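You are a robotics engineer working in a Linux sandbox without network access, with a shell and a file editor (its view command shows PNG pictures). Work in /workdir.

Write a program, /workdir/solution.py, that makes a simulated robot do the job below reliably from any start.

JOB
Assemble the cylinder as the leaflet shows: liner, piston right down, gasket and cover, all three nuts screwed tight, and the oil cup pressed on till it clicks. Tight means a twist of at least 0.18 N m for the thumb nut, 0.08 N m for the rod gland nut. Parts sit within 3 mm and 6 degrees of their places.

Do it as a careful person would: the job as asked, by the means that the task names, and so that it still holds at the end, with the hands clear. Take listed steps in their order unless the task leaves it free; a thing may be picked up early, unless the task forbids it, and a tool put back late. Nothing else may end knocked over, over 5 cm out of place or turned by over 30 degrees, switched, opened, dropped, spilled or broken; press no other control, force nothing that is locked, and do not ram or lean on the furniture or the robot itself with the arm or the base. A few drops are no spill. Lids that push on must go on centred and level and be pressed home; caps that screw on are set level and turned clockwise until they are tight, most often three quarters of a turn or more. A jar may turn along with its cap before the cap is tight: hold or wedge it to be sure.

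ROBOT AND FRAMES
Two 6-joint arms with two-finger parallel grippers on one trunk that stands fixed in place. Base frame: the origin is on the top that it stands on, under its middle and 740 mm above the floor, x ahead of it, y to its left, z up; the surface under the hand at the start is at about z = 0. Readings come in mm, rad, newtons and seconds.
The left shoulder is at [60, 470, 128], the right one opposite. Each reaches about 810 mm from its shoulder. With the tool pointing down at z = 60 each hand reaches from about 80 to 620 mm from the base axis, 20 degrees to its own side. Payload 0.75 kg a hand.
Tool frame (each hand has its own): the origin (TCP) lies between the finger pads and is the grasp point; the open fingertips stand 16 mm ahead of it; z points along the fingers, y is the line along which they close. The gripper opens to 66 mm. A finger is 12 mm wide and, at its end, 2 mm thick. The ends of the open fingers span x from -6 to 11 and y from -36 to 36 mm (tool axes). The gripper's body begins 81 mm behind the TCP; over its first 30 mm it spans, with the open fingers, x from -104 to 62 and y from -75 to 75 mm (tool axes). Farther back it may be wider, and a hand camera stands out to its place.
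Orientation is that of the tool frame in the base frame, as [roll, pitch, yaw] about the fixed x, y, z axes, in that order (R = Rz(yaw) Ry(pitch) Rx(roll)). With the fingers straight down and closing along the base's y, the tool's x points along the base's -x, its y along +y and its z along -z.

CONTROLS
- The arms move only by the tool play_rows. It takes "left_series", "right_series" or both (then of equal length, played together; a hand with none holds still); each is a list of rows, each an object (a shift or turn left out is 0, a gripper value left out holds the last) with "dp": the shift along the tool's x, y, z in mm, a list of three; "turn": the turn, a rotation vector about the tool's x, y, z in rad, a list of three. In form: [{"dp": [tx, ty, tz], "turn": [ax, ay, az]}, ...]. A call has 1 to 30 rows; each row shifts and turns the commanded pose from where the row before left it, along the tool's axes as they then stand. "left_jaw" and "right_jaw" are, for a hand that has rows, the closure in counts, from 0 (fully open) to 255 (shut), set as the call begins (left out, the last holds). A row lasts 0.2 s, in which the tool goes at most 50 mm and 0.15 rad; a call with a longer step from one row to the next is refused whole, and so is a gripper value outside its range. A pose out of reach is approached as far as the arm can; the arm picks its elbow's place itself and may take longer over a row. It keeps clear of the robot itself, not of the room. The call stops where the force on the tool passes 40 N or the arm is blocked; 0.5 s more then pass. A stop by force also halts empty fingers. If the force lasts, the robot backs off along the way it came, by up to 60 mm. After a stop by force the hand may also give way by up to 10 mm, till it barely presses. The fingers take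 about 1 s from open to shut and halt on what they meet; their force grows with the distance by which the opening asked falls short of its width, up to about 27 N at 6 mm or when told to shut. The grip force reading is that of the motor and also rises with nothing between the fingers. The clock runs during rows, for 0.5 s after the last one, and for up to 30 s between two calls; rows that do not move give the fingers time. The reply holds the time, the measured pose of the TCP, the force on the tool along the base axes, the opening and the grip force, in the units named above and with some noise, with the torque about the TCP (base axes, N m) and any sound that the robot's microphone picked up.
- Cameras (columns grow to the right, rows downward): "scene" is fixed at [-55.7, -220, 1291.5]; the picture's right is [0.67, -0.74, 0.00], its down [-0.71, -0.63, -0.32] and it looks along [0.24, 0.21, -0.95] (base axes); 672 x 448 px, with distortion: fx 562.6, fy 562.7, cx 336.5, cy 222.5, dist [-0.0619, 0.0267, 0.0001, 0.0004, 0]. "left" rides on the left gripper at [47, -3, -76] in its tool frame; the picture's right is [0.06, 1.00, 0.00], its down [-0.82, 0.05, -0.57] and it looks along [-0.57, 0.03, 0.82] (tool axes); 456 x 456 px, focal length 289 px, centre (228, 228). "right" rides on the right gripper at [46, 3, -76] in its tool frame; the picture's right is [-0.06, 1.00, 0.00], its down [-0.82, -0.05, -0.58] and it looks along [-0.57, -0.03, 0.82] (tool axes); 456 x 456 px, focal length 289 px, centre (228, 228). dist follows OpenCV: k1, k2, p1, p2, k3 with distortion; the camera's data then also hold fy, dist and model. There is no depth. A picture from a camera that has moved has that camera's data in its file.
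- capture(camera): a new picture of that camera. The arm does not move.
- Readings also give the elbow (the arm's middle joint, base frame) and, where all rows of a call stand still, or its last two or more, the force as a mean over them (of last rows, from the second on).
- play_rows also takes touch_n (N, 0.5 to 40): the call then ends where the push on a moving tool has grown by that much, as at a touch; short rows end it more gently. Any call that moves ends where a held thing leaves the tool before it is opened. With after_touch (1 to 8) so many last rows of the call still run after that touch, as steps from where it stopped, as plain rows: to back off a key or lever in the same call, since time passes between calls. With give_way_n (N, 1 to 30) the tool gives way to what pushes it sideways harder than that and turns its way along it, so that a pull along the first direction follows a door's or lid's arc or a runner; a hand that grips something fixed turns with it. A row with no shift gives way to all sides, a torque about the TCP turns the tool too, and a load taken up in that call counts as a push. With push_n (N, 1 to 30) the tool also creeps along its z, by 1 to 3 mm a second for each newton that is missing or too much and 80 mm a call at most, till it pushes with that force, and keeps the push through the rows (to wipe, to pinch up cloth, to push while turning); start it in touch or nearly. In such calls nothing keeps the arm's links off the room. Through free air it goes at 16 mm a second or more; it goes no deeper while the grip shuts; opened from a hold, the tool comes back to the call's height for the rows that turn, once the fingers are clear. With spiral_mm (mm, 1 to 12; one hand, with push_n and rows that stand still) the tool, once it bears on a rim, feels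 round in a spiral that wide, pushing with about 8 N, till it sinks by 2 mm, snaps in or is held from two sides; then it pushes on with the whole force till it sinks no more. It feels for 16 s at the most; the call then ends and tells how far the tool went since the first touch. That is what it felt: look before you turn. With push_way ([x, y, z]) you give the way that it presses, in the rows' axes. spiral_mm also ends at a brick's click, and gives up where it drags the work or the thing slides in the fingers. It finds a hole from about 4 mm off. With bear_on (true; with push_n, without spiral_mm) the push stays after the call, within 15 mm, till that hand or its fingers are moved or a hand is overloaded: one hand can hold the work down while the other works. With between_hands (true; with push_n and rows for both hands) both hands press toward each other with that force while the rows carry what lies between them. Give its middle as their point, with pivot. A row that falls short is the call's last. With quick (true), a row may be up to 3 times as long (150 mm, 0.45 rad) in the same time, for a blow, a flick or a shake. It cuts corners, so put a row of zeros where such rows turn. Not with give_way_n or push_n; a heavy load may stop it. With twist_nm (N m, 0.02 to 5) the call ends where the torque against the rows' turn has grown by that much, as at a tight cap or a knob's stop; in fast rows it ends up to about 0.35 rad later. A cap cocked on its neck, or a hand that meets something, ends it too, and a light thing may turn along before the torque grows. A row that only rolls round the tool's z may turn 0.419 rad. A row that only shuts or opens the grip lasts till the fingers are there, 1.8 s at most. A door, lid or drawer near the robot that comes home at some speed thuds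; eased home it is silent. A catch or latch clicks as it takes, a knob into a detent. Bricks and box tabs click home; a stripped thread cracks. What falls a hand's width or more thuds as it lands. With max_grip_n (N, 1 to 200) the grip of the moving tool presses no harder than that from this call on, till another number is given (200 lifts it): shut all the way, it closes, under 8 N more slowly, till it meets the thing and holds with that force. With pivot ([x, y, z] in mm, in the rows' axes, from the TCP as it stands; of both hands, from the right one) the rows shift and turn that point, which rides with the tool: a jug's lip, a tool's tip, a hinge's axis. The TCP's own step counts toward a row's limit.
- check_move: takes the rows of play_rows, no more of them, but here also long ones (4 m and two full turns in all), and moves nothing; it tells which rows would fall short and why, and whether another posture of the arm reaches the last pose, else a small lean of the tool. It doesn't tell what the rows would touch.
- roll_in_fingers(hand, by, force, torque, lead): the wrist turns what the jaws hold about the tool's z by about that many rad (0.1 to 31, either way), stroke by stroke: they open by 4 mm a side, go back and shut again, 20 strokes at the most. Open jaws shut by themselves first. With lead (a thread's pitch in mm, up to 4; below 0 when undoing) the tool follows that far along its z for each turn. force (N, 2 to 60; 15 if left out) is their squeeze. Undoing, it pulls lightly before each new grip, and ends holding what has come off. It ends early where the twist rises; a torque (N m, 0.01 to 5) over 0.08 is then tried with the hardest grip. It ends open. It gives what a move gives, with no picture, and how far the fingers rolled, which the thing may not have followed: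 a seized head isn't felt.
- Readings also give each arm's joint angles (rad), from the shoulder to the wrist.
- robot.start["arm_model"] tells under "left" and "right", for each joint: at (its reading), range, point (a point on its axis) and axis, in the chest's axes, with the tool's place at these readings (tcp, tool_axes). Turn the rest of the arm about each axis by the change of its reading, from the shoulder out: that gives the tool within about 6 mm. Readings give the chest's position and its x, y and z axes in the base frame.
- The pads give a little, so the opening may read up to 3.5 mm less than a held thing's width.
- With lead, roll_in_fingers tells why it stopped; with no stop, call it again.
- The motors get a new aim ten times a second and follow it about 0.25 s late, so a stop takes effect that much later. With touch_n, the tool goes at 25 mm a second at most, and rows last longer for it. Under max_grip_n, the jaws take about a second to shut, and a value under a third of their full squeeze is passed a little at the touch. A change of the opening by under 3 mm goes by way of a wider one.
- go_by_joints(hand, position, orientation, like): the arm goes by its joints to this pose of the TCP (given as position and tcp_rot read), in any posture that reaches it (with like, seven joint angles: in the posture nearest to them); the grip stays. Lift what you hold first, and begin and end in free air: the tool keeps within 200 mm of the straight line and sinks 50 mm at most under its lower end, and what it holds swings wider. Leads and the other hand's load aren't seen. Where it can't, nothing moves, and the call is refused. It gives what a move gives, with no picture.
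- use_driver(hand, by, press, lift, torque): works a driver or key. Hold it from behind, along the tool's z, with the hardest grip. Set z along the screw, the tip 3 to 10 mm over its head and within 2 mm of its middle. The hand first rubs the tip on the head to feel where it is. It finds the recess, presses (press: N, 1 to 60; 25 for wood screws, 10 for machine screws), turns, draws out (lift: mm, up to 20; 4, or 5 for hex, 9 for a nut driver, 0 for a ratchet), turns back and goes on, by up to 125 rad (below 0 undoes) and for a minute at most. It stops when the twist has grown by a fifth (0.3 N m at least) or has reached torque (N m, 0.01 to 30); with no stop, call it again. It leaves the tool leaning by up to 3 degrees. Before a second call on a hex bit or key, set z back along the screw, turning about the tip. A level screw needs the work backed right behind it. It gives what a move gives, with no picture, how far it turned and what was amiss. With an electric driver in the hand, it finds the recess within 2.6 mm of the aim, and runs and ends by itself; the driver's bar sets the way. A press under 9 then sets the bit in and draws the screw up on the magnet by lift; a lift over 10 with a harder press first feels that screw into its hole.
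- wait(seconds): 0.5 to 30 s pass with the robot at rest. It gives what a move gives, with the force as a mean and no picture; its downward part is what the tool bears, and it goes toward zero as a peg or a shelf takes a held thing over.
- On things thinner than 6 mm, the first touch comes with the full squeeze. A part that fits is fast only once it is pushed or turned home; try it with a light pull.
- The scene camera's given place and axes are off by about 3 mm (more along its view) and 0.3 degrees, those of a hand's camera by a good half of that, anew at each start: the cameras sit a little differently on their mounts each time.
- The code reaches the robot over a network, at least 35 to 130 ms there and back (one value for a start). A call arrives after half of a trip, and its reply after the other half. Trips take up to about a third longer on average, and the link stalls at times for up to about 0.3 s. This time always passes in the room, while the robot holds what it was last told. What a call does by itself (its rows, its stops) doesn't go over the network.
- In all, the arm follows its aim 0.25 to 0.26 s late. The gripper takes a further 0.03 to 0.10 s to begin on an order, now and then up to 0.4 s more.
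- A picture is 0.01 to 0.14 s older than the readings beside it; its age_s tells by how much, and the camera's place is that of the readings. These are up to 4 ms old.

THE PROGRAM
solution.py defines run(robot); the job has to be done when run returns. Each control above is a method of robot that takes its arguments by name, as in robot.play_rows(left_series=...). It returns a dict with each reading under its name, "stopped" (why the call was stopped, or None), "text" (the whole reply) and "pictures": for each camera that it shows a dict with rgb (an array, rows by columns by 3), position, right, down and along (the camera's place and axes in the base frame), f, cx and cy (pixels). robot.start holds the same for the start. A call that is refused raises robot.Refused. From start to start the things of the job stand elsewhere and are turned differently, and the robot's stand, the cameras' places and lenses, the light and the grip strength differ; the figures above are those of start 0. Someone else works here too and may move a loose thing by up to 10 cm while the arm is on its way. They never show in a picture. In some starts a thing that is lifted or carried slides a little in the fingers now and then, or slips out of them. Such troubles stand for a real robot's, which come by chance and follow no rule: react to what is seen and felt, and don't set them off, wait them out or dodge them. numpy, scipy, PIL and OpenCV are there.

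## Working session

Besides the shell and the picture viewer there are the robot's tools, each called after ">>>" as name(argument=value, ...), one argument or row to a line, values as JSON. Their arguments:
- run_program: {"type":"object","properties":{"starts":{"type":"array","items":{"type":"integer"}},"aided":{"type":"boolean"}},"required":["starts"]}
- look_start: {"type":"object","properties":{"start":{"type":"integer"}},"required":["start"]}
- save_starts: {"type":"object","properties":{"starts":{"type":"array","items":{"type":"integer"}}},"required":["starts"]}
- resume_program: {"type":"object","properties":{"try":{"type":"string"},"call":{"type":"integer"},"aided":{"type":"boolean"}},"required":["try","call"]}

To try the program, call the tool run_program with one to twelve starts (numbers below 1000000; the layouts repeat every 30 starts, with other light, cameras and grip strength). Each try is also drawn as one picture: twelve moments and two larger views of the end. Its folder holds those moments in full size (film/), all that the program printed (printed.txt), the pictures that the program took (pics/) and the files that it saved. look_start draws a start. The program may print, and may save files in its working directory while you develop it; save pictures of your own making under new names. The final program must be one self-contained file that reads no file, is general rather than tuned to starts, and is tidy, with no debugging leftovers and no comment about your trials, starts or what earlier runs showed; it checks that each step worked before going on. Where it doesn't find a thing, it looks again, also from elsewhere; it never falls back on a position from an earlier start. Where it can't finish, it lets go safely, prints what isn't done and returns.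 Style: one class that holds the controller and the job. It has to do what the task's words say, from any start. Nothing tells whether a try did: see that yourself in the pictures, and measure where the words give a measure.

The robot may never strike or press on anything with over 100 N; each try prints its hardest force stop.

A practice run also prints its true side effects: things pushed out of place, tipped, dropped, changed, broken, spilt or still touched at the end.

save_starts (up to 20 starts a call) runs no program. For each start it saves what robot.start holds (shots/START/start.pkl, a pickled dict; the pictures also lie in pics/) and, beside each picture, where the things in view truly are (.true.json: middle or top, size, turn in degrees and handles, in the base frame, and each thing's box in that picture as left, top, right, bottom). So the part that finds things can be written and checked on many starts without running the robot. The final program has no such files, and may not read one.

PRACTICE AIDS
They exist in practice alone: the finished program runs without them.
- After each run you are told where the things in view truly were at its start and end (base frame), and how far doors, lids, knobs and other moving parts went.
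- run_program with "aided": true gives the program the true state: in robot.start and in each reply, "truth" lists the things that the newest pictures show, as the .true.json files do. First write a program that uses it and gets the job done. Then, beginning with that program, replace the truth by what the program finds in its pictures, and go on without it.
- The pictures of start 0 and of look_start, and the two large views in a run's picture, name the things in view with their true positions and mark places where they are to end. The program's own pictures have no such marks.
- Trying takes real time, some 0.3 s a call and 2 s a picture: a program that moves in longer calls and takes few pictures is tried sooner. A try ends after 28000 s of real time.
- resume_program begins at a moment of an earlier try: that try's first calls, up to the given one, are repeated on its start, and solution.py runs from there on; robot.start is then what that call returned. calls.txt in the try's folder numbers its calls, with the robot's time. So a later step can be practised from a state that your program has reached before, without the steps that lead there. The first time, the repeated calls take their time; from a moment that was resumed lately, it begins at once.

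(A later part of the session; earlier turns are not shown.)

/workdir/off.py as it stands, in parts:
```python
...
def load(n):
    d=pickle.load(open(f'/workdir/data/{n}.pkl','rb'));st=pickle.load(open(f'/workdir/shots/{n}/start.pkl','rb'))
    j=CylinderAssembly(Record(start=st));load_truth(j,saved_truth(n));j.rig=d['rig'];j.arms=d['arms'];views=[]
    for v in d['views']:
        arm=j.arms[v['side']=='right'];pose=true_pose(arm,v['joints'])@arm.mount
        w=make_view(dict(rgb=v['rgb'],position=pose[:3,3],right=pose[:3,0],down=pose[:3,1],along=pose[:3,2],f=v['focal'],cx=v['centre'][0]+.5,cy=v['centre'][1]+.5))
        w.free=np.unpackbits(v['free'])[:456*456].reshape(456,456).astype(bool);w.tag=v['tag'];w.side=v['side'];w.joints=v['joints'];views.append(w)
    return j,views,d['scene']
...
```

>>> run_program(
  starts=[0,3],
  aided=true,
)

```text
start 0: the program ran to its end; ended at 844 s after 651 calls; force stops 0; side effects: none; picture: runs/023_start0/film.png
truly, at the start (base frame, mm): cylinder liner middle [275.0, 88.0, 37.0], turned -18.0 degrees; piston middle [435.0, 108.0, 50.0], turned 26.0 degrees; cover gasket middle [245.0, 215.0, 22.0], turned -90.0 degrees; cylinder cover middle [378.0, 234.0, 22.0], turned 94.0 degrees; thumb nut middle [276.0, -134.0, 22.0], turned 110.0 degrees; thumb nut middle [264.0, -235.0, 22.0], turned 104.0 degrees; rod gland nut middle [337.0, -139.0, 17.0], turned 152.0 degrees; oil cup middle [429.0, -202.0, 16.0], turned -124.0 degrees; cylinder casting middle [285.0, -30.0, 53.0], turned -90.0 degrees; cylinder board middle [300.0, -30.0, 11.0], turned -90.0 degrees; leaflet middle [571.0, -15.0, 133.0], turned -90.0 degrees
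truly, at the end (base frame, mm): piston middle [285.0, -30.0, 73.0], turned -4.0 degrees; cover gasket middle [285.0, -30.0, 80.0], turned -90.0 degrees; cylinder cover middle [285.0, -30.0, 93.0], turned 89.0 degrees; thumb nut middle [285.0, 10.0, 100.0], turned -116.0 degrees; thumb nut middle [285.0, -70.0, 100.0], turned -122.0 degrees; rod gland nut middle [285.0, -30.0, 107.0], turned -102.0 degrees; oil cup middle [242.0, -29.0, 73.0], turned -124.0 degrees; cylinder casting middle [285.0, -30.0, 53.0], turned -90.0 degrees
The cylinder is assembled.
#650 839 DONE oil cup

start 3: the program ran to its end; ended at 969 s after 702 calls; force stops 0; side effects: none; picture: runs/023_start3/film.png
truly, at the start (base frame, mm): cylinder liner middle [250.0, 122.0, 37.0], turned 109.0 degrees; piston middle [388.0, 4.0, 50.0], turned 151.0 degrees; cover gasket middle [195.0, 215.0, 22.0], turned -90.0 degrees; cylinder cover middle [349.0, 215.0, 22.0], turned -72.0 degrees; thumb nut middle [207.0, -129.0, 22.0], turned 17.0 degrees; thumb nut middle [194.0, -241.0, 22.0], turned 165.0 degrees; rod gland nut middle [386.0, -198.0, 8.0], turned -134.0 degrees; oil cup middle [355.0, -254.0, 25.0], turned 125.0 degrees; cylinder casting middle [235.0, -30.0, 53.0], turned -90.0 degrees; leaflet middle [525.0, -30.0, 133.0], turned -90.0 degrees; cylinder board middle [250.0, -30.0, 11.0], turned -90.0 degrees
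truly, at the end (base frame, mm): piston middle [234.0, -30.0, 73.0], turned 169.0 degrees; cover gasket middle [234.0, -30.0, 80.0], turned -91.0 degrees; cylinder cover middle [234.0, -30.0, 93.0], turned -91.0 degrees; thumb nut middle [235.0, 10.0, 100.0], turned 179.0 degrees; thumb nut middle [234.0, -70.0, 100.0], turned -52.0 degrees; rod gland nut middle [234.0, -30.0, 107.0], turned 62.0 degrees; oil cup middle [191.0, -29.0, 73.0], turned -100.0 degrees; cylinder casting middle [234.0, -30.0, 53.0], turned -91.0 degrees
The cylinder is assembled.
#701 960 DONE oil cup
```

```bash
cd /workdir; cp core.py good1.py; cut -c1-190 runs/023_start0/log.txt
```

```text
#29 58 search 26s [('liner', (array([274.,  92.,   9.]), 0)), ('piston', (array([435., 111.,   0.]), 0)), ('gasket', (array([244., 219.,  21.]), 0)), ('cover', (array([378., 238.,   9.]), 0)
#29 58 === part 0
#29 58 plan liner left 49 15 tilt 0 None 1s
#31 90   sight True ['0.85/119'] g0.84/331 [-0.12 -0.10 0.24 | 0.28 0.16 -0.00] vs truth [0.  0.1 0. ] T0/0 d1
#37 96   approach 16 True 5 steps [0.21 0.44 0.46 | 0.15 -0.05 0.08] F [0.5 0.  3.8]
#38 96   sight True ['0.82/119'] g0.84/266 [0.05 0.51 0.31 | -0.14 -0.13 -0.00] vs truth [0.  0.7 0.3] T0/0 d2
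#45 102   approach 0 True 7 steps [0.44 0.12 -0.37 | 0.46 0.27 0.13] F [-0.9  1.4  1.3]
#48 105   grip 0.84/118 g0.81/165 [-0.76 0.10 0.29 | -0.12 -0.02 0.20] gap 37.1 vs truth [0.2 0.6 0.1] T1/1 d3
#50 110   grip 0.84/118 g0.86/156 [0.02 -0.01 0.04 | -0.04 -0.00 0.07] gap 37.1 vs truth [-0.2 -0.   0.7] T0/1 d4
#55 115   approach 67.1 True 5 steps [0.23 0.64 0.27 | 0.63 0.08 -0.17] F [ 2.1 -5.4  2.7]
#56 115   grip 0.84/118 g0.86/180 [0.06 0.05 -0.09 | -0.02 0.04 0.04] gap 37.1 vs truth [-0.5  0.4  0.7] T1/0 d5
#65 122   approach 57.6 False 9 steps [-0.33 0.47 -1.94 | 0.58 0.46 0.02] F [ 2.4 -5.1  2.5]
       (0.4 -0.5 -3.9>0.8 0.1 -2.0 F1) (-0.1 -0.6 -3.2>0.7 -1.4 -5.8 F1) (-0.6 0.4 -1.2>-0.1 0.0 -0.2 F2) (-0.5 0.4 -1.1>-2.0 1.1 -1.9 F2) (0.9 -0.4 -0.5>0.1 -0.1 -0.8 F-2) (0.9 -0.3 -0.2>0.
#67 124   grip 0.84/118 g0.85/185 [0.00 -0.04 0.02 | 0.03 0.01 -0.06] gap 37.1 vs truth [-0.  -0.   0.2] T1/1 d6
#71 128   approach 67.1 True 4 steps [0.30 -0.58 -0.05 | -0.17 -0.08 -0.16] F [  8.5 -17.8   0.5]
#72 128   grip 0.85/118 g0.86/176 [-0.02 0.06 0.05 | -0.07 -0.00 0.12] gap 37.1 vs truth [0.3 0.3 0.2] T0/1 d7
#80 134   approach 57.6 True 8 steps [-0.41 -0.24 -0.23 | -0.43 -0.41 0.05] F [  5.9 -14.8   0. ]
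#83 136   sink to 50.1: 3 steps [0.51 0.71 50.75 | -0.74 -0.21 0.10] F [  6.6 -15.5   0.8] ['-1', '1', '1']
#84 136   grip 0.83/118 g0.83/189 [-0.14 0.01 0.07 | -0.01 -0.14 0.02] gap 37.1 vs truth [-0.5 -0.4  0.7] T1/1 d8
#96 148   sink to 20.0: 12 steps [0.61 0.12 20.19 | -0.55 -0.18 -0.08] F [-1.5  6.7 -0.3] ['4', '3', '3', '-1', '-1', '-0']
#100 152   sight True ['0.93/72'] g0.83/316 [0.04 -0.37 -0.46 | -0.03 -0.04 -0.00] vs truth [ 0.  -0.4 -0.7] T0/0 d9
#100 152 DONE liner
#100 152 === part 1
#100 152 plan piston left 88 15 tilt 0 None 2s
#102 158   sight True ['0.82/112'] g0.93/20 [0.04 0.11 1.01 | -0.01 -0.05 0.00] vs truth [ 1.  -0.1  0.8] T0/0 d10
#110 165   approach 16 True 7 steps [0.23 0.34 -0.59 | 0.05 -0.09 0.09] F [-4.   3.4  0.8]
#111 165   sight True ['0.80/111'] g0.94/15 [0.02 -0.00 0.65 | -0.10 -0.29 0.00] vs truth [0.7 0.  1.4] T0/0 d11
#117 170   approach 0 True 6 steps [0.35 -0.13 0.32 | 0.10 0.08 0.07] F [ 2.2 -2.7  2.5]
#120 174   grip 0.79/107 g0.94/15 [-0.71 0.07 0.40 | -0.12 -0.38 0.15] gap 7.3 vs truth [0.4 0.3 1.3] T0/1 d12
#122 178   grip 0.83/107 g0.88/165 [0.27 -0.01 -0.19 | -0.03 0.16 0.07] gap 7.3 vs truth [-0.7  0.2  1.5] T1/1 d13
#128 184   approach 67.1 True 6 steps [-0.38 0.81 0.06 | 0.87 0.48 -0.05] F [-2.8  9.1 -2.8]
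#129 184   grip 0.85/107 g0.88/188 [-0.05 0.01 -0.14 | -0.02 -0.14 0.04] gap 7.3 vs truth [ 0.2 -0.2  1.3] T1/1 d14
#133 187   approach 57.6 False 4 steps [-1.00 0.15 -1.30 | 0.82 0.54 -0.01] F [-2.   3.4 -2.1]
       (0.8 -0.3 -3.8>3.3 -0.9 -3.2 F4) (-1.5 0.3 -2.7>-0.4 0.2 -4.4 F3) (-1.2 0.2 -1.1>-2.4 -0.2 -3.4 F-0) (0.4 0.3 -0.2>-0.4 0.6 -0.2 F-2)
#135 189   grip 0.82/107 g0.87/190 [0.00 -0.03 -0.14 | 0.02 -0.07 -0.04] gap 7.3 vs truth [0.2 0.6 1.2] T1/2 d15
#139 193   approach 67.1 True 4 steps [0.31 -0.13 0.49 | 0.13 -0.04 -0.21] F [  9.3 -18.5   3.7]
#140 193   grip 0.85/107 g0.89/180 [-0.00 -0.03 0.11 | 0.01 0.05 -0.02] gap 7.3 vs truth [-0.6  0.5  1.5] T0/1 d16
#147 198   approach 57.6 True 7 steps [0.36 0.33 0.87 | 0.01 -0.07 0.02] F [  4.6 -10.6   0.7]
#153 203   sink to 50.1: 6 steps [0.05 0.15 49.88 | -0.14 -0.02 0.09] F [  5.3 -13.8   2.9] ['3', '4', '3', '3', '3', '3']
#154 203   grip 0.85/107 g0.88/202 [0.05 0.10 -0.29 | -0.06 -0.07 0.09] gap 7.3 vs truth [-0.8  0.1  1.4] T0/1 d17
#173 221   sink to -3.0: 19 steps [0.71 -1.56 1.18 | -1.21 -0.64 -0.03] F [-3.7 11.5  8.9] ['7', '8', '8', '4', '5', '9']
#177 225   sight True ['0.87/32'] g0.84/315 [-0.68 -0.48 -0.36 | 0.16 0.18 -0.00] vs truth [ 0.5 -0.6 -0.6] T0/0 d18
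#177 225 DONE piston
#177 225 === part 2
#177 225 plan gasket left 1 15 tilt 0 None 0s
#179 230   sight True ['0.92/117'] g0.84/414 [0.13 0.54 0.45 | 0.09 -0.23 0.13] vs truth [0.2 1.1 0.4] T0/0 d19
#185 236   approach 16 True 5 steps [-0.57 -0.43 1.00 | -0.28 0.00 -0.10] F [ 0.7 -2.1  4.5]
#186 236   sight True ['0.92/120'] g0.83/411 [-0.15 -0.15 -0.10 | 0.01 0.04 -0.01] vs truth [0.  0.9 0.3] T0/0 d20
#191 240   approach 0 True 5 steps [-0.47 -0.04 0.83 | 0.40 0.18 -0.06] F [-0.3  0.4  4.4]
#194 244   grip 0.91/114 g0.84/397 [-0.33 -0.02 0.15 | 0.17 0.28 0.03] gap 54.1 vs truth [0.7 1.3 0.7] T1/1 d21
#196 248   grip 0.91/114 g0.85/101 [-0.00 0.02 0.06 | 0.03 -0.02 -0.00] gap 54.1 vs truth [-0.4  0.1  0.5] T0/0 d22
#204 256   approach 28.1 True 8 steps [0.24 -0.12 -1.06 | 0.54 0.08 -0.06] F [ 3.1 -5.   2.8]
#205 256   grip 0.88/114 g0.84/107 [0.03 -0.00 -0.02 | 0.01 -0.00 -0.03] gap 54.1 vs truth [-0.   0.1  0.5] T1/0 d23
#213 262   approach 18.6 True 8 steps [0.06 -0.35 -1.19 | 0.43 0.08 0.06] F [ 1.7 -4.8  3.3]
#216 264   sink to 11.1: 3 steps [0.76 0.26 10.90 | 0.85 0.34 0.18] F [-1.3  2.9  1.3] ['5', '3', '1']
#217 264   grip 0.84/114 g0.83/116 [-0.02 -0.01 -0.05 | -0.03 0.25 0.11] gap 54.1 vs truth [-0.4  0.4  0.4] T1/1 d24
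#219 266   sink to 7.0: 2 steps [0.88 0.48 6.33 | 1.34 0.64 -0.17] F [ 1.2 -2.7  4. ] ['5', '4']
#223 270   sight True ['0.91/115'] g0.86/242 [-0.02 0.74 0.21 | 0.01 -0.15 0.15] vs truth [-0.  -0.3  0.3] T0/0 d25
#223 270 DONE gasket
#223 270 === part 3
#223 270 plan cover left 14.5 15 tilt 0 None 4s
#225 278   sight True ['0.88/152'] g0.87/40 [-0.11 0.00 0.22 | -0.07 -0.02 -0.05] vs truth [ 0.4  0.3 -0.4] T0/0 d26
#232 285   approach 16 True 6 steps [0.10 -0.35 0.98 | -0.01 -0.23 0.07] F [ 0.9 -0.7  3.2]
#233 285   sight True ['0.84/145'] g0.80/22 [0.04 -0.09 0.52 | 0.06 0.02 -0.02] vs truth [0.5 0.2 0.1] T0/0 d27
#239 290   approach 0 True 6 steps [-0.64 -0.13 -0.17 | 0.13 0.04 -0.16] F [-1.6  1.1  2.3]
#242 294   grip 0.78/126 g0.00/0 [-0.18 0.06 0.43 | -0.26 0.17 0.05] gap 21.1 vs truth [0.3 0.  0.6] T1/1 d28
#244 298   grip 0.78/125 g0.83/98 [-0.03 0.03 0.10 | 0.19 0.07 -0.03] gap 21.1 vs truth [ 0.  -0.6  0. ] T1/1 d29
#251 304   approach 52.4 True 7 steps [0.24 0.23 -0.15 | 0.82 0.38 0.14] F [ 2.1 -4.4  3.2]
#252 304   grip 0.77/126 g0.83/109 [-0.01 -0.00 0.04 | -0.01 -0.03 0.07] gap 21.1 vs truth [ 0.3  0.  -0. ] T1/0 d30
#258 310   approach 42.9 False 6 steps [0.86 0.31 -1.58 | 0.73 0.11 -0.06] F [-0.9  1.4 -1.8]
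       (0.5 -0.1 -3.6>0.9 0.2 -5.7 F2) (-0.1 -0.2 -1.6>-0.0 0.6 -4.3 F1) (-0.1 -0.7 -0.2>0.0 0.0 -0.1 F0) (-0.1 -0.7 -0.2>0.1 0.1 -0.1 F0) (-0.2 -0.7 -0.2>-0.0 -2.8 -0.0 F-0) (-0.2 1.2 -0.2>
#260 311   grip 0.76/125 g0.84/107 [-0.01 0.01 0.00 | 0.05 0.03 -0.01] gap 21.1 vs truth [0.1 0.4 0.4] T1/0 d31
#265 315   approach 52.4 True 5 steps [0.60 -0.29 -0.10 | -0.44 -0.18 -0.06] F [  6.8 -18.7  -0.2]
#266 315   grip 0.76/125 g0.84/102 [0.01 -0.01 -0.02 | 0.06 0.04 -0.03] gap 21.1 vs truth [-0.2 -0.   0. ] T1/1 d32
#274 322   approach 42.9 False 8 steps [0.75 0.72 -2.61 | -0.54 -0.41 -0.15] F [  6.2 -15.2  -0.5]
       (0.1 0.1 -3.7>1.7 0.7 -2.2 F0) (-1.1 -0.4 -2.9>-1.4 -0.5 -2.6 F0) (-0.1 -0.1 -2.0>-0.8 -0.0 -2.9 F0) (0.5 -0.1 -1.0>-0.6 -0.3 -0.4 F1) (0.9 0.1 -0.9>0.6 0.3 0.1 F-0) (0.5 -0.1 -0.9>0.
#276 324   grip 0.75/125 g0.84/98 [-0.03 -0.01 -0.00 | 0.04 -0.01 0.06] gap 21.1 vs truth [ 0.6 -0.7  0.1] T0/1 d33
#283 330   approach 52.4 True 7 steps [-0.86 -0.21 0.13 | 0.47 0.28 0.05] F [ 0.1 -0.9  1. ]
#284 330   grip 0.77/125 g0.83/107 [0.01 0.02 0.03 | 0.02 0.00 0.04] gap 21.1 vs truth [ 0.5 -0.2  0.4] T1/0 d34
#288 333   approach 42.9 True 4 steps [-0.08 0.21 -0.23 | 0.72 0.15 -0.14] F [ 1.5 -3.3  2.7]
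#292 336   sink to 35.4: 4 steps [0.46 0.90 34.81 | 0.82 0.45 0.04] F [ 1.4 -4.5  1.4] ['2', '1', '1', '1']
#293 336   grip 0.75/126 g0.82/111 [0.04 0.00 -0.04 | -0.23 0.07 -0.13] gap 21.1 vs truth [ 0.7 -0.4  0.4] T1/0 d35
#304 347   sink to -3.0: 11 steps [0.70 -0.57 -0.14 | -0.78 -0.44 0.16] F [ 3.1 -6.1  8.6] ['2', '1', '3', '5', '6', '9']
#308 352   sight True ['0.82/150'] g0.80/203 [0.06 -0.26 0.49 | -0.07 -0.12 -0.51] vs truth [ 0.  -0.2 -0. ] T0/0 d36
#308 352 DONE cover
#308 352 === part 4
#308 352 plan thumb nut right 19 0 tilt 0 None 1s
#311 362   sight True ['0.86/59'] g0.89/148 [0.13 0.32 -0.38 | 0.22 -0.21 0.00] vs truth [ 0.  -0.1 -0.9] T0/0 d37
#318 368   approach 16 True 6 steps [-0.20 -0.36 0.69 | 0.07 0.11 -0.12] F [0.5 0.7 3.6]
#319 368   sight True ['0.86/60'] g0.86/95 [-0.33 -0.57 0.34 | -1.15 1.11 -0.00] vs truth [-0.1 -0.4 -0.5] T1/0 d38
#325 374   approach 0 True 6 steps [-0.12 -0.73 -0.62 | -0.28 0.14 0.13] F [-3.  -4.8  2.3]
#328 377   grip 0.75/60 g0.88/68 [-0.29 0.12 -0.24 | 0.02 0.02 -0.00] gap 24.8 vs truth [-0.2 -0.2  0.2] T2/1 d39
#330 405   slow route 20s
#331 405   grip 0.85/60 g0.85/169 [-0.16 -0.04 0.26 | 0.01 0.06 0.01] gap 24.8 vs truth [0.1 0.1 1.1] T0/1 d40
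#336 409   approach 18.9 True 5 steps [-0.39 0.56 -0.71 | -0.51 0.29 0.12] F [1.7 3.6 2.8]
#337 409   grip 0.82/60 g0.85/164 [-0.02 -0.04 0.09 | 0.02 0.04 0.00] gap 24.8 vs truth [-0.1 -0.   0. ] T1/2 d41
#345 416   approach 9.4 False 8 steps [-0.43 0.68 -3.08 | -0.92 0.79 0.32] F [1.5 4.9 2.9]
       (0.8 0.1 -3.4>0.8 0.6 -3.1 F-3) (0.3 -0.3 -2.3>0.4 0.9 -1.5 F4) (0.0 -0.9 -1.8>-0.2 -0.7 -1.6 F-2) (0.1 -0.4 -1.2>0.6 -0.4 -0.4 F1) (-0.3 -0.1 -1.1>0.1 -0.5 -1.7 F2) (-0.3 0.2 -0.5>-0
#347 418   grip 0.80/60 g0.86/151 [0.09 0.05 0.37 | 0.02 0.19 0.03] gap 24.8 vs truth [-0.5 -0.2  0.2] T0/1 d42
#351 421   approach 18.9 True 4 steps [0.32 -0.02 0.33 | 0.01 -0.15 -0.14] F [ 9.  18.2  1.6]
#352 421   grip 0.82/61 g0.85/163 [0.05 -0.05 0.08 | 0.02 0.21 0.03] gap 24.8 vs truth [-0.1  0.1 -0.1] T0/1 d43
#367 434   approach 9.4 True 15 steps [-0.45 -0.16 -0.98 | 0.40 -0.21 0.01] F [ 6.8 15.   1.9]
#380 444   sink to 1.9: 13 steps [-0.19 0.45 6.71 | 0.42 -0.13 0.02] F [-1.3 -2.2 13.3] ['0', '4', '4', '7', '7', '13']
#381 444   grip 0.85/60 g0.86/165 [0.89 -0.02 0.38 | 0.01 0.14 0.03] gap 24.7 vs truth [0.1 0.1 1. ] T1/0 d44
#382 448   roll 5.38 -> 0.018 spin 2.84 F [-2.6 -3.4 10.2] gap 24.9
#384 453   sight True ['0.88/49'] g0.84/148 [-0.26 0.09 -0.87 | -0.37 -0.29 -0.00] vs truth [-0.2  0.2  0.1] T1/0 d45
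#387 457   height 5.33 5 calls [-31.0]
#388 462   roll 5.68 -> 0.087 spin 2.85 F [ -5.6 -13.9   0.5] gap 24.8
#390 466   sight True ['0.89/62'] g0.85/170 [0.37 0.07 -0.50 | 0.50 -0.31 -0.00] vs truth [0.1 0.2 0.6] T1/0 d46
#391 468   height 4.82 3 calls [4.0]
#392 473   roll 5.69 -> 0.015 spin 2.84 F [-4.3 -9.7  0.4] gap 25.3
#394 477   sight True ['0.89/62'] g0.86/181 [0.19 0.46 -1.03 | 0.22 -0.04 0.00] vs truth [0.2 0.6 0.6] T1/0 d47
#395 478   height 3.79 3 calls [39.0]
#396 484   roll 5.69 -> 0.071 spin 2.84 F [ 5.4 10.5  7.2] gap 24.7
#398 488   sight True ['0.88/62'] g0.85/186 [-0.39 0.28 -1.18 | 0.52 0.07 0.00] vs truth [-0.1  0.8  0.4] T2/0 d48
#399 489   height 2.61 3 calls [70.0]
#400 495   roll 5.69 -> 0.047 spin 2.84 F [2.2 4.4 1.6] gap 24.6
#402 499   sight True ['0.87/62'] g0.85/183 [0.27 -0.20 -0.70 | -0.08 -0.13 -0.00] vs truth [0.1 0.6 0.7] T2/0 d49
#403 500   height 1.91 3 calls [104.0]
#404 506   roll 5.69 -> 0.031 spin 2.84 F [-0.2  0.5 -0.5] gap 24.6
#406 510   sight True ['0.89/62'] g0.85/185 [-0.25 0.01 -0.96 | -0.01 0.18 -0.00] vs truth [-0.1  0.6  0.7] T2/0 d50
#407 511   height 0.95 3 calls [140.0]
#408 516   roll 5.69 -> inf spin 1.45 F [-0.7  0.6 -0.4] gap 24.7
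#410 519   sight True ['0.89/62'] g0.84/191 [0.16 -0.00 -0.25 | 0.07 0.00 -0.00] vs truth [0.1 0.6 1.5] T2/0 d51
#411 521   height 0.70 3 calls [-98.0]
#412 522   roll 0.12 -> 0.118 spin -2.76 F [ -5.1 -10.2   0. ] gap 24.6
#413 523   roll 0.12 -> 0.185 spin -2.65 F [-4.4 -8.5 -0.7] gap 24.6
#414 524   roll 0.12 -> 0.282 spin -2.54 F [-3.9 -8.2 -0.5] gap 24.9
#418 529   sight True ['0.90/59'] g0.86/222 [-0.35 0.27 -1.54 | 0.28 -0.27 0.00] vs truth [-0.4  0.2 -0.7] T0/0 d52
#418 529 DONE thumb nut
#418 529 === part 5
#418 529 plan thumb nut right 19 0 tilt 0 None 1s
#421 538   sight True ['0.79/59'] g0.86/88 [0.04 0.10 -0.38 | -0.40 -0.26 0.00] vs truth [-0.3 -0.2 -0.9] T0/0 d53
#427 543   approach 16 True 5 steps [-0.30 0.34 0.51 | 0.34 -0.12 -0.16] F [1.7 0.5 2.8]
#428 543   sight True ['0.75/60'] g0.88/41 [-0.49 -0.35 1.12 | -0.56 0.96 -0.00] vs truth [-0.6 -0.4  0.2] T1/0 d54
#433 548   approach 0 True 5 steps [0.33 -0.32 0.42 | -0.01 -0.08 0.11] F [ 0.  -1.5  2.1]
#436 551   grip 0.82/60 g0.81/19 [-0.32 0.03 0.90 | 0.01 0.03 -0.00] gap 24.8 vs truth [-0.6 -0.4 -0.3] T2/0 d55
#438 558   grip 0.88/60 g0.84/142 [0.10 0.01 -0.23 | 0.02 0.06 -0.00] gap 24.8 vs truth [-0.3 -0.5  0.1] T0/1 d56
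#443 563   approach 18.9 True 5 steps [-0.27 -0.24 0.39 | -0.42 0.13 0.16] F [1.4 2.5 2.7]
#444 563   grip 0.88/60 g0.84/111 [0.07 0.02 -0.06 | 0.00 0.06 -0.00] gap 24.8 vs truth [0.  0.1 0.3] T0/1 d57
#449 567   approach 9.4 True 5 steps [0.14 -0.36 0.85 | -0.61 0.44 0.03] F [0.9 1.3 3.3]
#451 569   sink to 1.9: 2 steps [0.40 0.25 6.36 | -0.40 0.08 0.19] F [3.3 6.  8.6] ['2', '9']
#452 569   grip 0.84/60 g0.83/122 [0.19 -0.01 0.40 | 0.03 0.16 -0.01] gap 24.6 vs truth [-0.3 -0.3  0.9] T0/0 d58
#453 574   roll 5.20 -> 0.035 spin 2.85 F [2.5 5.8 6.1] gap 24.5
#455 578   sight True ['0.87/62'] g0.82/102 [0.82 0.61 -1.26 | 0.99 -1.15 0.00] vs truth [ 0.3  0.1 -0.4] T1/0 d59
#457 580   height 4.85 4 calls [-44.0]
#458 584   roll 5.69 -> 0.054 spin 2.84 F [-4.7 -8.1  0.1] gap 25.1
#460 588   sight True ['0.85/63'] g0.82/112 [-0.11 0.07 -0.67 | 0.05 -0.17 0.00] vs truth [ 0.2  0.2 -0. ] T2/0 d60
#464 592   height 4.18 6 calls [-8.0]
#465 597   roll 5.69 -> 0.014 spin 2.84 F [-1.2 -2.  -0.1] gap 24.9
#467 601   sight True ['0.87/63'] g0.81/108 [0.01 -0.40 -0.42 | -0.03 -0.43 -0.00] vs truth [ 0.1 -0.2  0.6] T2/0 d61
#469 603   height 3.76 4 calls [25.0]
#470 607   roll 5.69 -> 0.003 spin 2.84 F [2.2 3.1 0.8] gap 24.6
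#472 611   sight True ['0.88/63'] g0.82/104 [0.12 0.23 -1.07 | -0.45 0.05 -0.00] vs truth [0.2 0.1 0.5] T2/0 d62
#473 613   height 2.69 3 calls [61.0]
#474 616   roll 5.68 -> 0.007 spin 2.84 F [5.4 7.3 1.4] gap 24.9
#476 620   sight True ['0.86/63'] g0.83/113 [0.17 0.02 -0.36 | 0.04 -0.06 0.00] vs truth [0.4 0.1 1.1] T2/0 d63
#477 622   height 2.32 3 calls [96.0]
#478 625   roll 5.69 -> 0.050 spin 2.84 F [2.  2.9 0.3] gap 24.5
#480 629   sight True ['0.86/63'] g0.83/110 [-0.29 0.07 -1.21 | 0.17 0.02 0.00] vs truth [0.1 0.2 0.9] T2/0 d64
#481 631   height 1.11 3 calls [134.0]
#482 634   roll 5.69 -> inf spin 1.57 F [-1.3  0.5  2.7] gap 24.7
#484 638   sight True ['0.85/62'] g0.81/111 [0.26 0.33 -0.88 | -0.04 0.26 0.00] vs truth [0.4 0.5 1. ] T2/0 d65
#487 641   height 0.23 5 calls [-106.0]
#488 642   roll 0.12 -> 0.134 spin -2.77 F [0.  0.2 1.8] gap 24.6
#489 643   roll 0.12 -> 0.220 spin -2.65 F [0.4 1.2 2.1] gap 24.6
#490 644   roll 0.12 -> 0.294 spin -2.54 F [-0.4 -1.2  0.2] gap 24.6
#494 649   sight True ['0.87/59'] g0.85/165 [-0.52 -0.19 -1.11 | 0.19 -0.03 -0.00] vs truth [-0.6 -0.2 -0.3] T0/0 d66
#494 649 DONE thumb nut
#494 649 === part 6
#494 649 plan gland nut right 8.5 0 tilt 0 None 1s
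#496 656   sight True ['0.88/58'] g0.86/166 [-0.08 -0.08 0.26 | -0.51 0.22 0.00] vs truth [ 0.  -0.3 -0.3] T1/0 d67
#503 663   approach 16 True 6 steps [0.36 0.93 0.53 | 0.15 0.08 0.08] F [0.8 1.2 3.6]
#504 663   sight True ['0.89/58'] g0.84/74 [-0.23 -0.25 0.64 | -0.26 -0.16 0.00] vs truth [-0.2 -0.5  0.3] T1/0 d68
#513 671   approach 0 True 9 steps [-0.72 -0.33 -0.42 | -0.91 0.53 0.08] F [-3.7 -5.6  0.4]
#516 674   grip 0.85/57 g0.85/44 [-0.30 0.06 0.43 | 0.02 0.01 0.02] gap 23.7 vs truth [-0.2 -0.6  1.1] T1/1 d69
#518 681   grip 0.89/57 g0.83/130 [0.03 0.06 -0.13 | -0.00 0.01 0.00] gap 23.7 vs truth [-0.   0.3  1.2] T0/0 d70
#524 687   approach 33.5 True 6 steps [-0.17 -0.50 -0.65 | -1.04 0.49 0.10] F [2.  3.1 3.2]
#525 687   grip 0.88/57 g0.83/125 [0.06 0.00 -0.14 | -0.01 0.04 0.01] gap 23.7 vs truth [0.2 0.  1.4] T1/2 d71
#531 692   approach 24.0 False 6 steps [-0.64 0.00 -2.54 | -1.08 0.51 0.00] F [2.9 4.  2.6]
       (0.6 0.8 -3.4>1.1 0.8 -2.0 F-0) (-0.2 0.2 -2.7>0.2 1.0 -1.8 F3) (-0.3 -0.5 -2.1>-0.5 0.3 -1.5 F2) (0.1 -0.7 -1.6>-0.5 -0.8 -4.2 F3) (0.4 -0.1 -0.2>0.2 0.3 -0.0 F3) (0.3 -0.3 -0.2>-0.2
#533 693   grip 0.89/57 g0.83/116 [-0.06 0.01 0.12 | -0.00 0.01 0.00] gap 23.7 vs truth [-0.2  0.3  1.4] T1/1 d72
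#538 698   approach 33.5 True 5 steps [0.25 -0.94 0.59 | -0.05 0.05 -0.10] F [ 7.  15.7  1.9]
#539 698   grip 0.88/57 g0.84/131 [0.05 -0.00 -0.06 | 0.00 0.03 0.01] gap 23.7 vs truth [-0.3  0.4  0.7] T0/1 d73
#545 703   approach 24.0 True 6 steps [-0.46 0.02 0.92 | 0.53 -0.32 0.05] F [ 7.2 11.7  2. ]
#551 708   sink to 16.5: 6 steps [-0.31 0.03 16.49 | 0.88 -0.37 0.12] F [4.1 9.5 1.8] ['2', '1', '2', '2', '3', '2']
#552 708   grip 0.88/57 g0.84/118 [0.15 0.01 -0.20 | 0.01 0.05 0.03] gap 23.7 vs truth [0.  0.4 0.9] T1/1 d74
#558 714   sink to -3.0: 6 steps [0.64 0.21 2.80 | -0.02 0.06 -0.15] F [-0.6 -2.   9.9] ['-0', '-2', '1', '4', '1', '10']
#559 719   roll 4.89 -> 0.053 spin 2.84 F [-0.1 -1.1  7.6] gap 23.7
#561 723   sight True ['0.83/55'] g0.81/102 [-0.39 -0.14 -0.34 | 0.68 -0.89 -0.00] vs truth [ 0.1 -0.   0.9] T1/0 d75
#565 727   height 2.46 6 calls [-21.0]
#566 731   roll 5.70 -> 0.008 spin 2.84 F [-3.9 -6.2 -0.3] gap 24.1
#568 735   sight True ['0.86/56'] g0.84/101 [0.11 0.24 -0.80 | -0.24 -0.28 -0.00] vs truth [0.2 0.3 1.1] T1/0 d76
#569 736   height 1.65 3 calls [13.0]
#570 740   roll 5.69 -> 0.012 spin 2.83 F [1.2 3.3 0.4] gap 23.9
#572 744   sight True ['0.86/56'] g0.80/105 [0.13 0.07 -0.79 | 0.13 -0.06 0.00] vs truth [0.3 0.3 1.3] T1/0 d77
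#573 746   height 0.87 3 calls [48.0]
#574 748   roll 5.69 -> inf spin -0.17 F [-2.1 -3.6  0.3] gap 23.9
#576 751   sight True ['0.85/56'] g0.83/105 [0.05 0.08 -0.34 | 0.50 -0.11 -0.00] vs truth [0.4 0.3 1. ] T2/0 d78
#578 753   height 0.52 4 calls [-78.0]
#579 754   roll 0.12 -> 0.102 spin -2.77 F [1.8 3.3 4.1] gap 24.0
#580 755   roll 0.12 -> 0.101 spin -2.65 F [2.4 3.1 3.6] gap 24.0
#581 756   roll 0.12 -> 0.158 spin -2.54 F [3.9 5.  3.9] gap 24.0
#582 758   roll 0.12 -> 0.198 spin -2.42 F [2.7 4.2 3.2] gap 24.0
#586 762   sight True ['0.84/55'] g0.83/184 [-0.43 0.03 -1.40 | 0.96 0.31 -0.00] vs truth [-0.4 -0.1 -1. ] T1/0 d79
#586 762 DONE gland nut
#586 762 === part 7
#586 762 plan oil cup right 21 15 tilt 0 None 1s
#589 772   sight True ['0.81/54'] g0.88/20 [-0.60 0.58 0.29 | -0.01 0.34 -0.00] vs truth [-0.2 -0.2 -0.2] T0/0 d80
#595 778   approach 16 True 5 steps [0.09 0.14 1.04 | 0.01 -0.15 -0.16] F [-3.2 -3.1  0.8]
#596 778   sight True ['0.81/57'] g0.89/15 [-0.61 -0.25 0.45 | 0.06 0.00 0.00] vs truth [-0.8 -0.5  0.2] T0/0 d81
#603 784   approach 0 False 7 steps [-0.74 -1.77 -1.62 | -0.29 0.41 -0.11] F [-4.9 -4.7  2.4]
       (1.2 -0.0 -6.0>0.1 0.3 -6.2 F2) (1.6 -0.2 -3.7>2.3 0.9 -3.1 F3) (0.4 -0.9 -2.7>0.3 -0.0 -1.2 F4) (0.3 -0.8 -2.3>0.3 -0.7 -2.7 F3) (0.3 -0.3 -1.3>0.4 -1.7 -2.5 F2) (0.3 0.9 -0.4>-0.2 -
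#605 786   sight True ['0.80/54'] g0.89/18 [0.34 -0.03 0.07 | -0.03 0.12 -0.00] vs truth [-0.4 -0.5  0.3] T0/0 d82
#613 793   approach 16 True 7 steps [0.21 -0.41 1.00 | -0.35 0.41 -0.17] F [-2.1 -1.9  4.1]
#614 793   sight True ['0.83/56'] g0.88/16 [-0.18 -0.14 -0.01 | -0.15 -0.05 -0.00] vs truth [-0.6 -0.6  0.3] T0/0 d83
#622 800   approach 0 True 8 steps [0.32 0.39 -1.38 | 0.28 -0.17 -0.05] F [0.9 1.  3. ]
#625 803   grip 0.72/48 g0.88/16 [-0.23 0.16 0.46 | -0.01 -0.17 0.02] gap 18.1 vs truth [-0.1 -0.6  0.1] T1/1 d84
#626 818   slow route 10s
#627 818   grip 0.74/48 g0.83/208 [0.27 0.13 -0.54 | -0.20 0.07 0.33] gap 18.1 vs truth [-1.  -0.3  1. ] T1/1 d85
#634 824   approach 19.4 True 7 steps [0.37 -1.53 -1.20 | -0.09 0.04 -0.06] F [0.7 3.  2.6]
#635 824   grip 0.76/48 g0.83/146 [0.07 0.03 -0.17 | -0.10 -0.06 0.16] gap 18.1 vs truth [-0.6 -0.6  1.3] T0/0 d86
#639 828   approach 9.9 True 4 steps [-0.24 -0.23 -0.67 | -0.20 0.01 -0.13] F [-1.1 -3.6  1.4]
#644 832   sink to 2.4: 5 steps [-0.54 0.87 2.02 | 0.03 0.03 0.03] F [0.5 0.  3.8] ['2', '3', '6', '3', '4']
#645 832   grip 0.80/49 g0.82/114 [-0.02 0.02 0.02 | -0.07 0.00 0.12] gap 18.1 vs truth [-0.4 -0.4  1.2] T0/0 d87
#646 833 HEARD snap
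#646 833   sink to -3.0: 1 steps [-0.63 0.53 0.64 | 0.30 -0.01 0.12] F [ 0.7  4.1 10.8] ['11']
#650 839   sight True ['0.81/55'] g0.85/187 [-1.47 0.16 1.45 | -0.15 0.06 -0.00] vs truth [-1.3 -0.8  1.4] T0/0 d88
#650 839 DONE oil cup
The cylinder is assembled.
```

View /workdir/runs/023_start0/film.png

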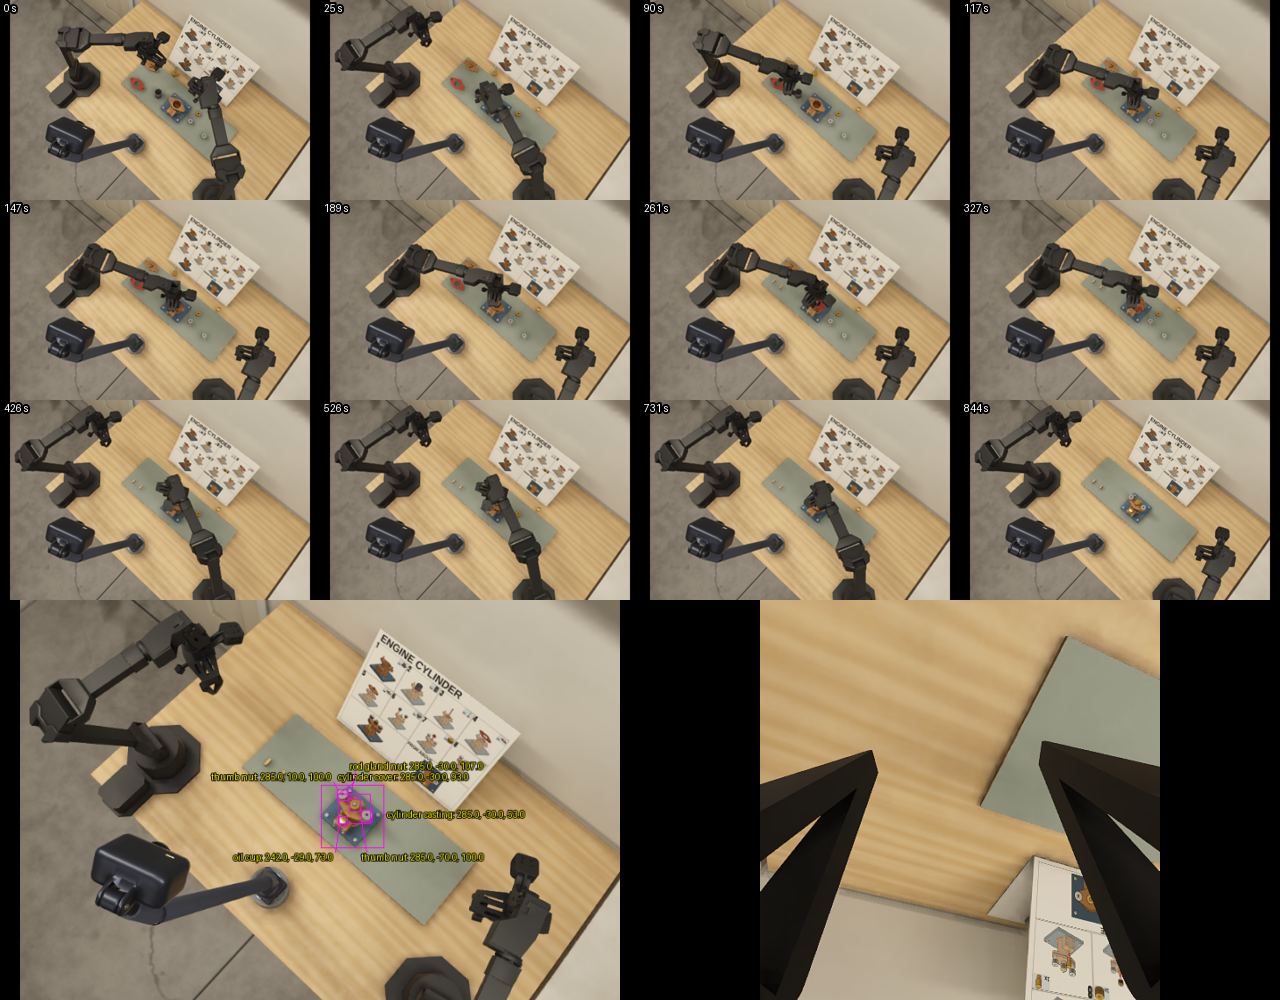

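```bash
cd /workdir; ls -la --time-style=full-iso runs/023_start*/log.txt runs/023_start*/d001.jpg | cut -c25-; cat > lg.sh <<'EOF'
#!/bin/bash
# short view of a log
grep -E "===|plan|False|Setback|STOPPED|RIG|HEARD|search|slow|weak|recover|Error|sink to (-|[0-9]\.|20)|roll 0.12|inf spin|grip 0\.[0-6]|\['0\.[0-6]" $1/log.txt | cut -c1-${2:-150}
EOF
chmod +x lg.sh; ./lg.sh runs/023_start3; python3 - <<'EOF'
import pickle
d=pickle.load(open(sorted(__import__('glob').glob('/workdir/runs/023_start0/state_*.pkl'))[-1],'rb'))
print([t for t in d['truth'] if 'thumb' in t['name']][:1])
EOF
```

```text
 177288 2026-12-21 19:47:03.954627788 +0000 runs/023_start0/d001.jpg
  21285 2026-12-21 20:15:39.282686906 +0000 runs/023_start0/log.txt
 156353 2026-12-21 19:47:10.266628006 +0000 runs/023_start3/d001.jpg
  21776 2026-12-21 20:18:49.062693447 +0000 runs/023_start3/log.txt
#28 64 search 24s [('liner', (array([243., 116.,   9.]), 0)), ('piston', (array([382.,  -2.,   0.]), 0)), ('gasket', (array([188., 209.,  21.]), 0)), 
#28 64 === part 0
#28 64 plan liner left 49 0 tilt 0 None 1s
#58 122   approach 57.6 False 5 steps [-0.01 -1.18 -1.55 | 1.39 0.55 0.09] F [ 2.3 -5.9  2. ]
#90 150   sink to 20.0: 10 steps [0.35 -0.80 18.73 | -0.92 -0.35 -0.18] F [  6.2 -16.9   1.7] ['1', '0', '1', '2', '2', '2']
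#94 155 === part 1
#94 155 plan piston right 88 15 tilt 0 None 2s
#111 183   approach 0 False 7 steps [0.29 -0.84 -1.48 | -0.06 0.06 -0.15] F [-2.6 -2.8  2.1]
#171 241   sink to -3.0: 16 steps [0.77 3.34 2.25 | -1.43 0.68 -0.28] F [-3.  -6.9  9.2] ['2', '0', '2', '3', '7', '9']
#201 271   sink to -3.0: 16 steps [-0.17 1.59 1.60 | 0.88 -0.11 -0.14] F [-2.5 -7.5  9.3] ['-0', '0', '-2', '1', '5', '9']
#205 275 === part 2
#205 275 plan gasket left 1 0 tilt 0 None 0s
#249 325   sink to 7.0: 4 steps [0.03 -0.65 6.70 | 1.65 0.58 0.03] F [ 0.2 -3.4  3.7] ['3', '3', '4', '4']
#253 330 === part 3
#253 330 plan cover left 14.5 0 tilt 0 None 4s
#302 386   sink to -3.0: 10 steps [-0.17 -0.08 0.38 | 2.62 0.82 0.04] F [ 3.2 -9.8 10.2] ['2', '1', '2', '1', '2', '10']
#306 391 === part 4
#306 391 plan thumb nut right 19 0 tilt 0 None 1s
#327 436   slow route 10s
#342 448   sink to 1.9: 2 steps [0.45 -0.03 6.19 | -0.49 0.18 -0.03] F [2.2 5.2 8.6] ['3', '9']
#382 524   roll 5.70 -> inf spin 1.24 F [-4.  -9.4 -0.3] gap 24.6
#387 530   roll 0.12 -> 0.217 spin -2.76 F [1.  4.  4.5] gap 25.0
#388 532   roll 0.12 -> 0.128 spin -2.64 F [1.3 4.2 0.4] gap 24.8
#389 533   roll 0.12 -> 0.189 spin -2.52 F [-1.6 -3.4  1.2] gap 24.7
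#390 534   roll 0.12 -> 0.290 spin -2.42 F [0.6 0.5 0.6] gap 24.7
#394 539 === part 5
#394 539 plan thumb nut right 19 0 tilt 0 None 1s
#427 582   approach 9.4 False 7 steps [-0.57 0.05 -1.56 | -0.69 0.33 0.60] F [2.1 4.2 2.8]
#447 599   sink to 1.9: 2 steps [1.25 -0.75 6.13 | -0.29 0.26 0.07] F [1.3 3.2 9.7] ['3', '10']
#490 681   roll 5.69 -> inf spin 1.20 F [ 0.6 -0.9 -1.7] gap 24.6
#494 687   roll 0.12 -> 0.143 spin -2.76 F [-0.5 -3.1  0.3] gap 24.5
#495 688   roll 0.12 -> 0.137 spin -2.64 F [-1.  -2.8 -0.2] gap 24.4
#496 690   roll 0.12 -> 0.183 spin -2.52 F [-0.3 -2.4 -0.1] gap 24.5
#497 691   roll 0.12 -> 0.285 spin -2.41 F [-1.  -3.1 -0.9] gap 24.5
#498 692   roll 0.12 -> 0.375 spin -2.30 F [ 0.7 -1.2  0.8] gap 24.3
#502 697 === part 6
#502 697 plan gland nut right 8.5 0 tilt 0 None 1s
#504 721   slow route 15s
#523 764   slow route 19s
#544 782   sink to -3.0: 4 steps [1.22 0.10 3.22 | -1.56 0.34 -0.12] F [ 3.2  5.1 12.7] ['0', '1', '-0', '13']
#569 824   roll 5.70 -> inf spin -0.96 F [-1.1 -2.7 -2. ] gap 23.7
#576 832   roll 0.12 -> 0.200 spin -2.76 F [-0.3 -0.5  4.5] gap 23.9
#580 836 === part 7
#580 836 plan oil cup right 21 0 tilt 0 None 1s
#618 888   sink to 2.4: 3 steps [1.23 -1.19 2.62 | 0.12 -0.11 -0.36] F [0.9 3.5 2.4] ['4', '4', '2']
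#620 889 HEARD snap
#621 890   sink to -3.0: 2 steps [1.98 -0.87 1.08 | 0.32 -0.52 -0.35] F [-0.3 -6.8  9.9] ['7', '10']
#622 892 HEARD pop
#639 906   sink to 2.4: 6 steps [1.20 -0.75 2.99 | 1.03 -0.17 0.03] F [2.4 4.8 1.9] ['4', '5', '7', '2', '2', '2']
#642 908 HEARD snap
#643 909   sink to -3.0: 3 steps [1.74 -0.36 0.82 | 0.36 -0.23 -0.19] F [ -1.5 -11.6   8.7] ['3', '7', '9']
#644 911 HEARD pop
#665 928   sink to 2.4: 5 steps [1.24 -0.20 2.83 | -0.26 0.11 -0.45] F [ 0.8 -0.9  4.5] ['4', '2', '2', '6', '4']
#667 929 HEARD snap
#668 930   sink to -3.0: 2 steps [1.44 -0.80 0.71 | -0.87 0.27 -0.10] F [ 0.2 -3.4 11.1] ['4', '11']
#669 932 HEARD pop
#692 951   sink to 2.4: 7 steps [1.28 -0.64 2.43 | 2.30 -0.67 -0.32] F [2.8 8.9 0. ] ['2', '5', '1', '2', '1', '0']
#694 952 HEARD snap
#697 955   sink to -3.0: 4 steps [1.45 -0.29 0.50 | 1.24 -0.42 -0.04] F [-0.8 -8.1  8.9] ['2', '1', '5', '9']
[{'name': 'thumb nut', 'centre': [285.0, 10.0, 100.0], 'size': [26.0, 26.0, 25.0], 'yaw': -116.0, 'tilt': 0, 'foot_top_z': [88.0, 113.0]}]
```

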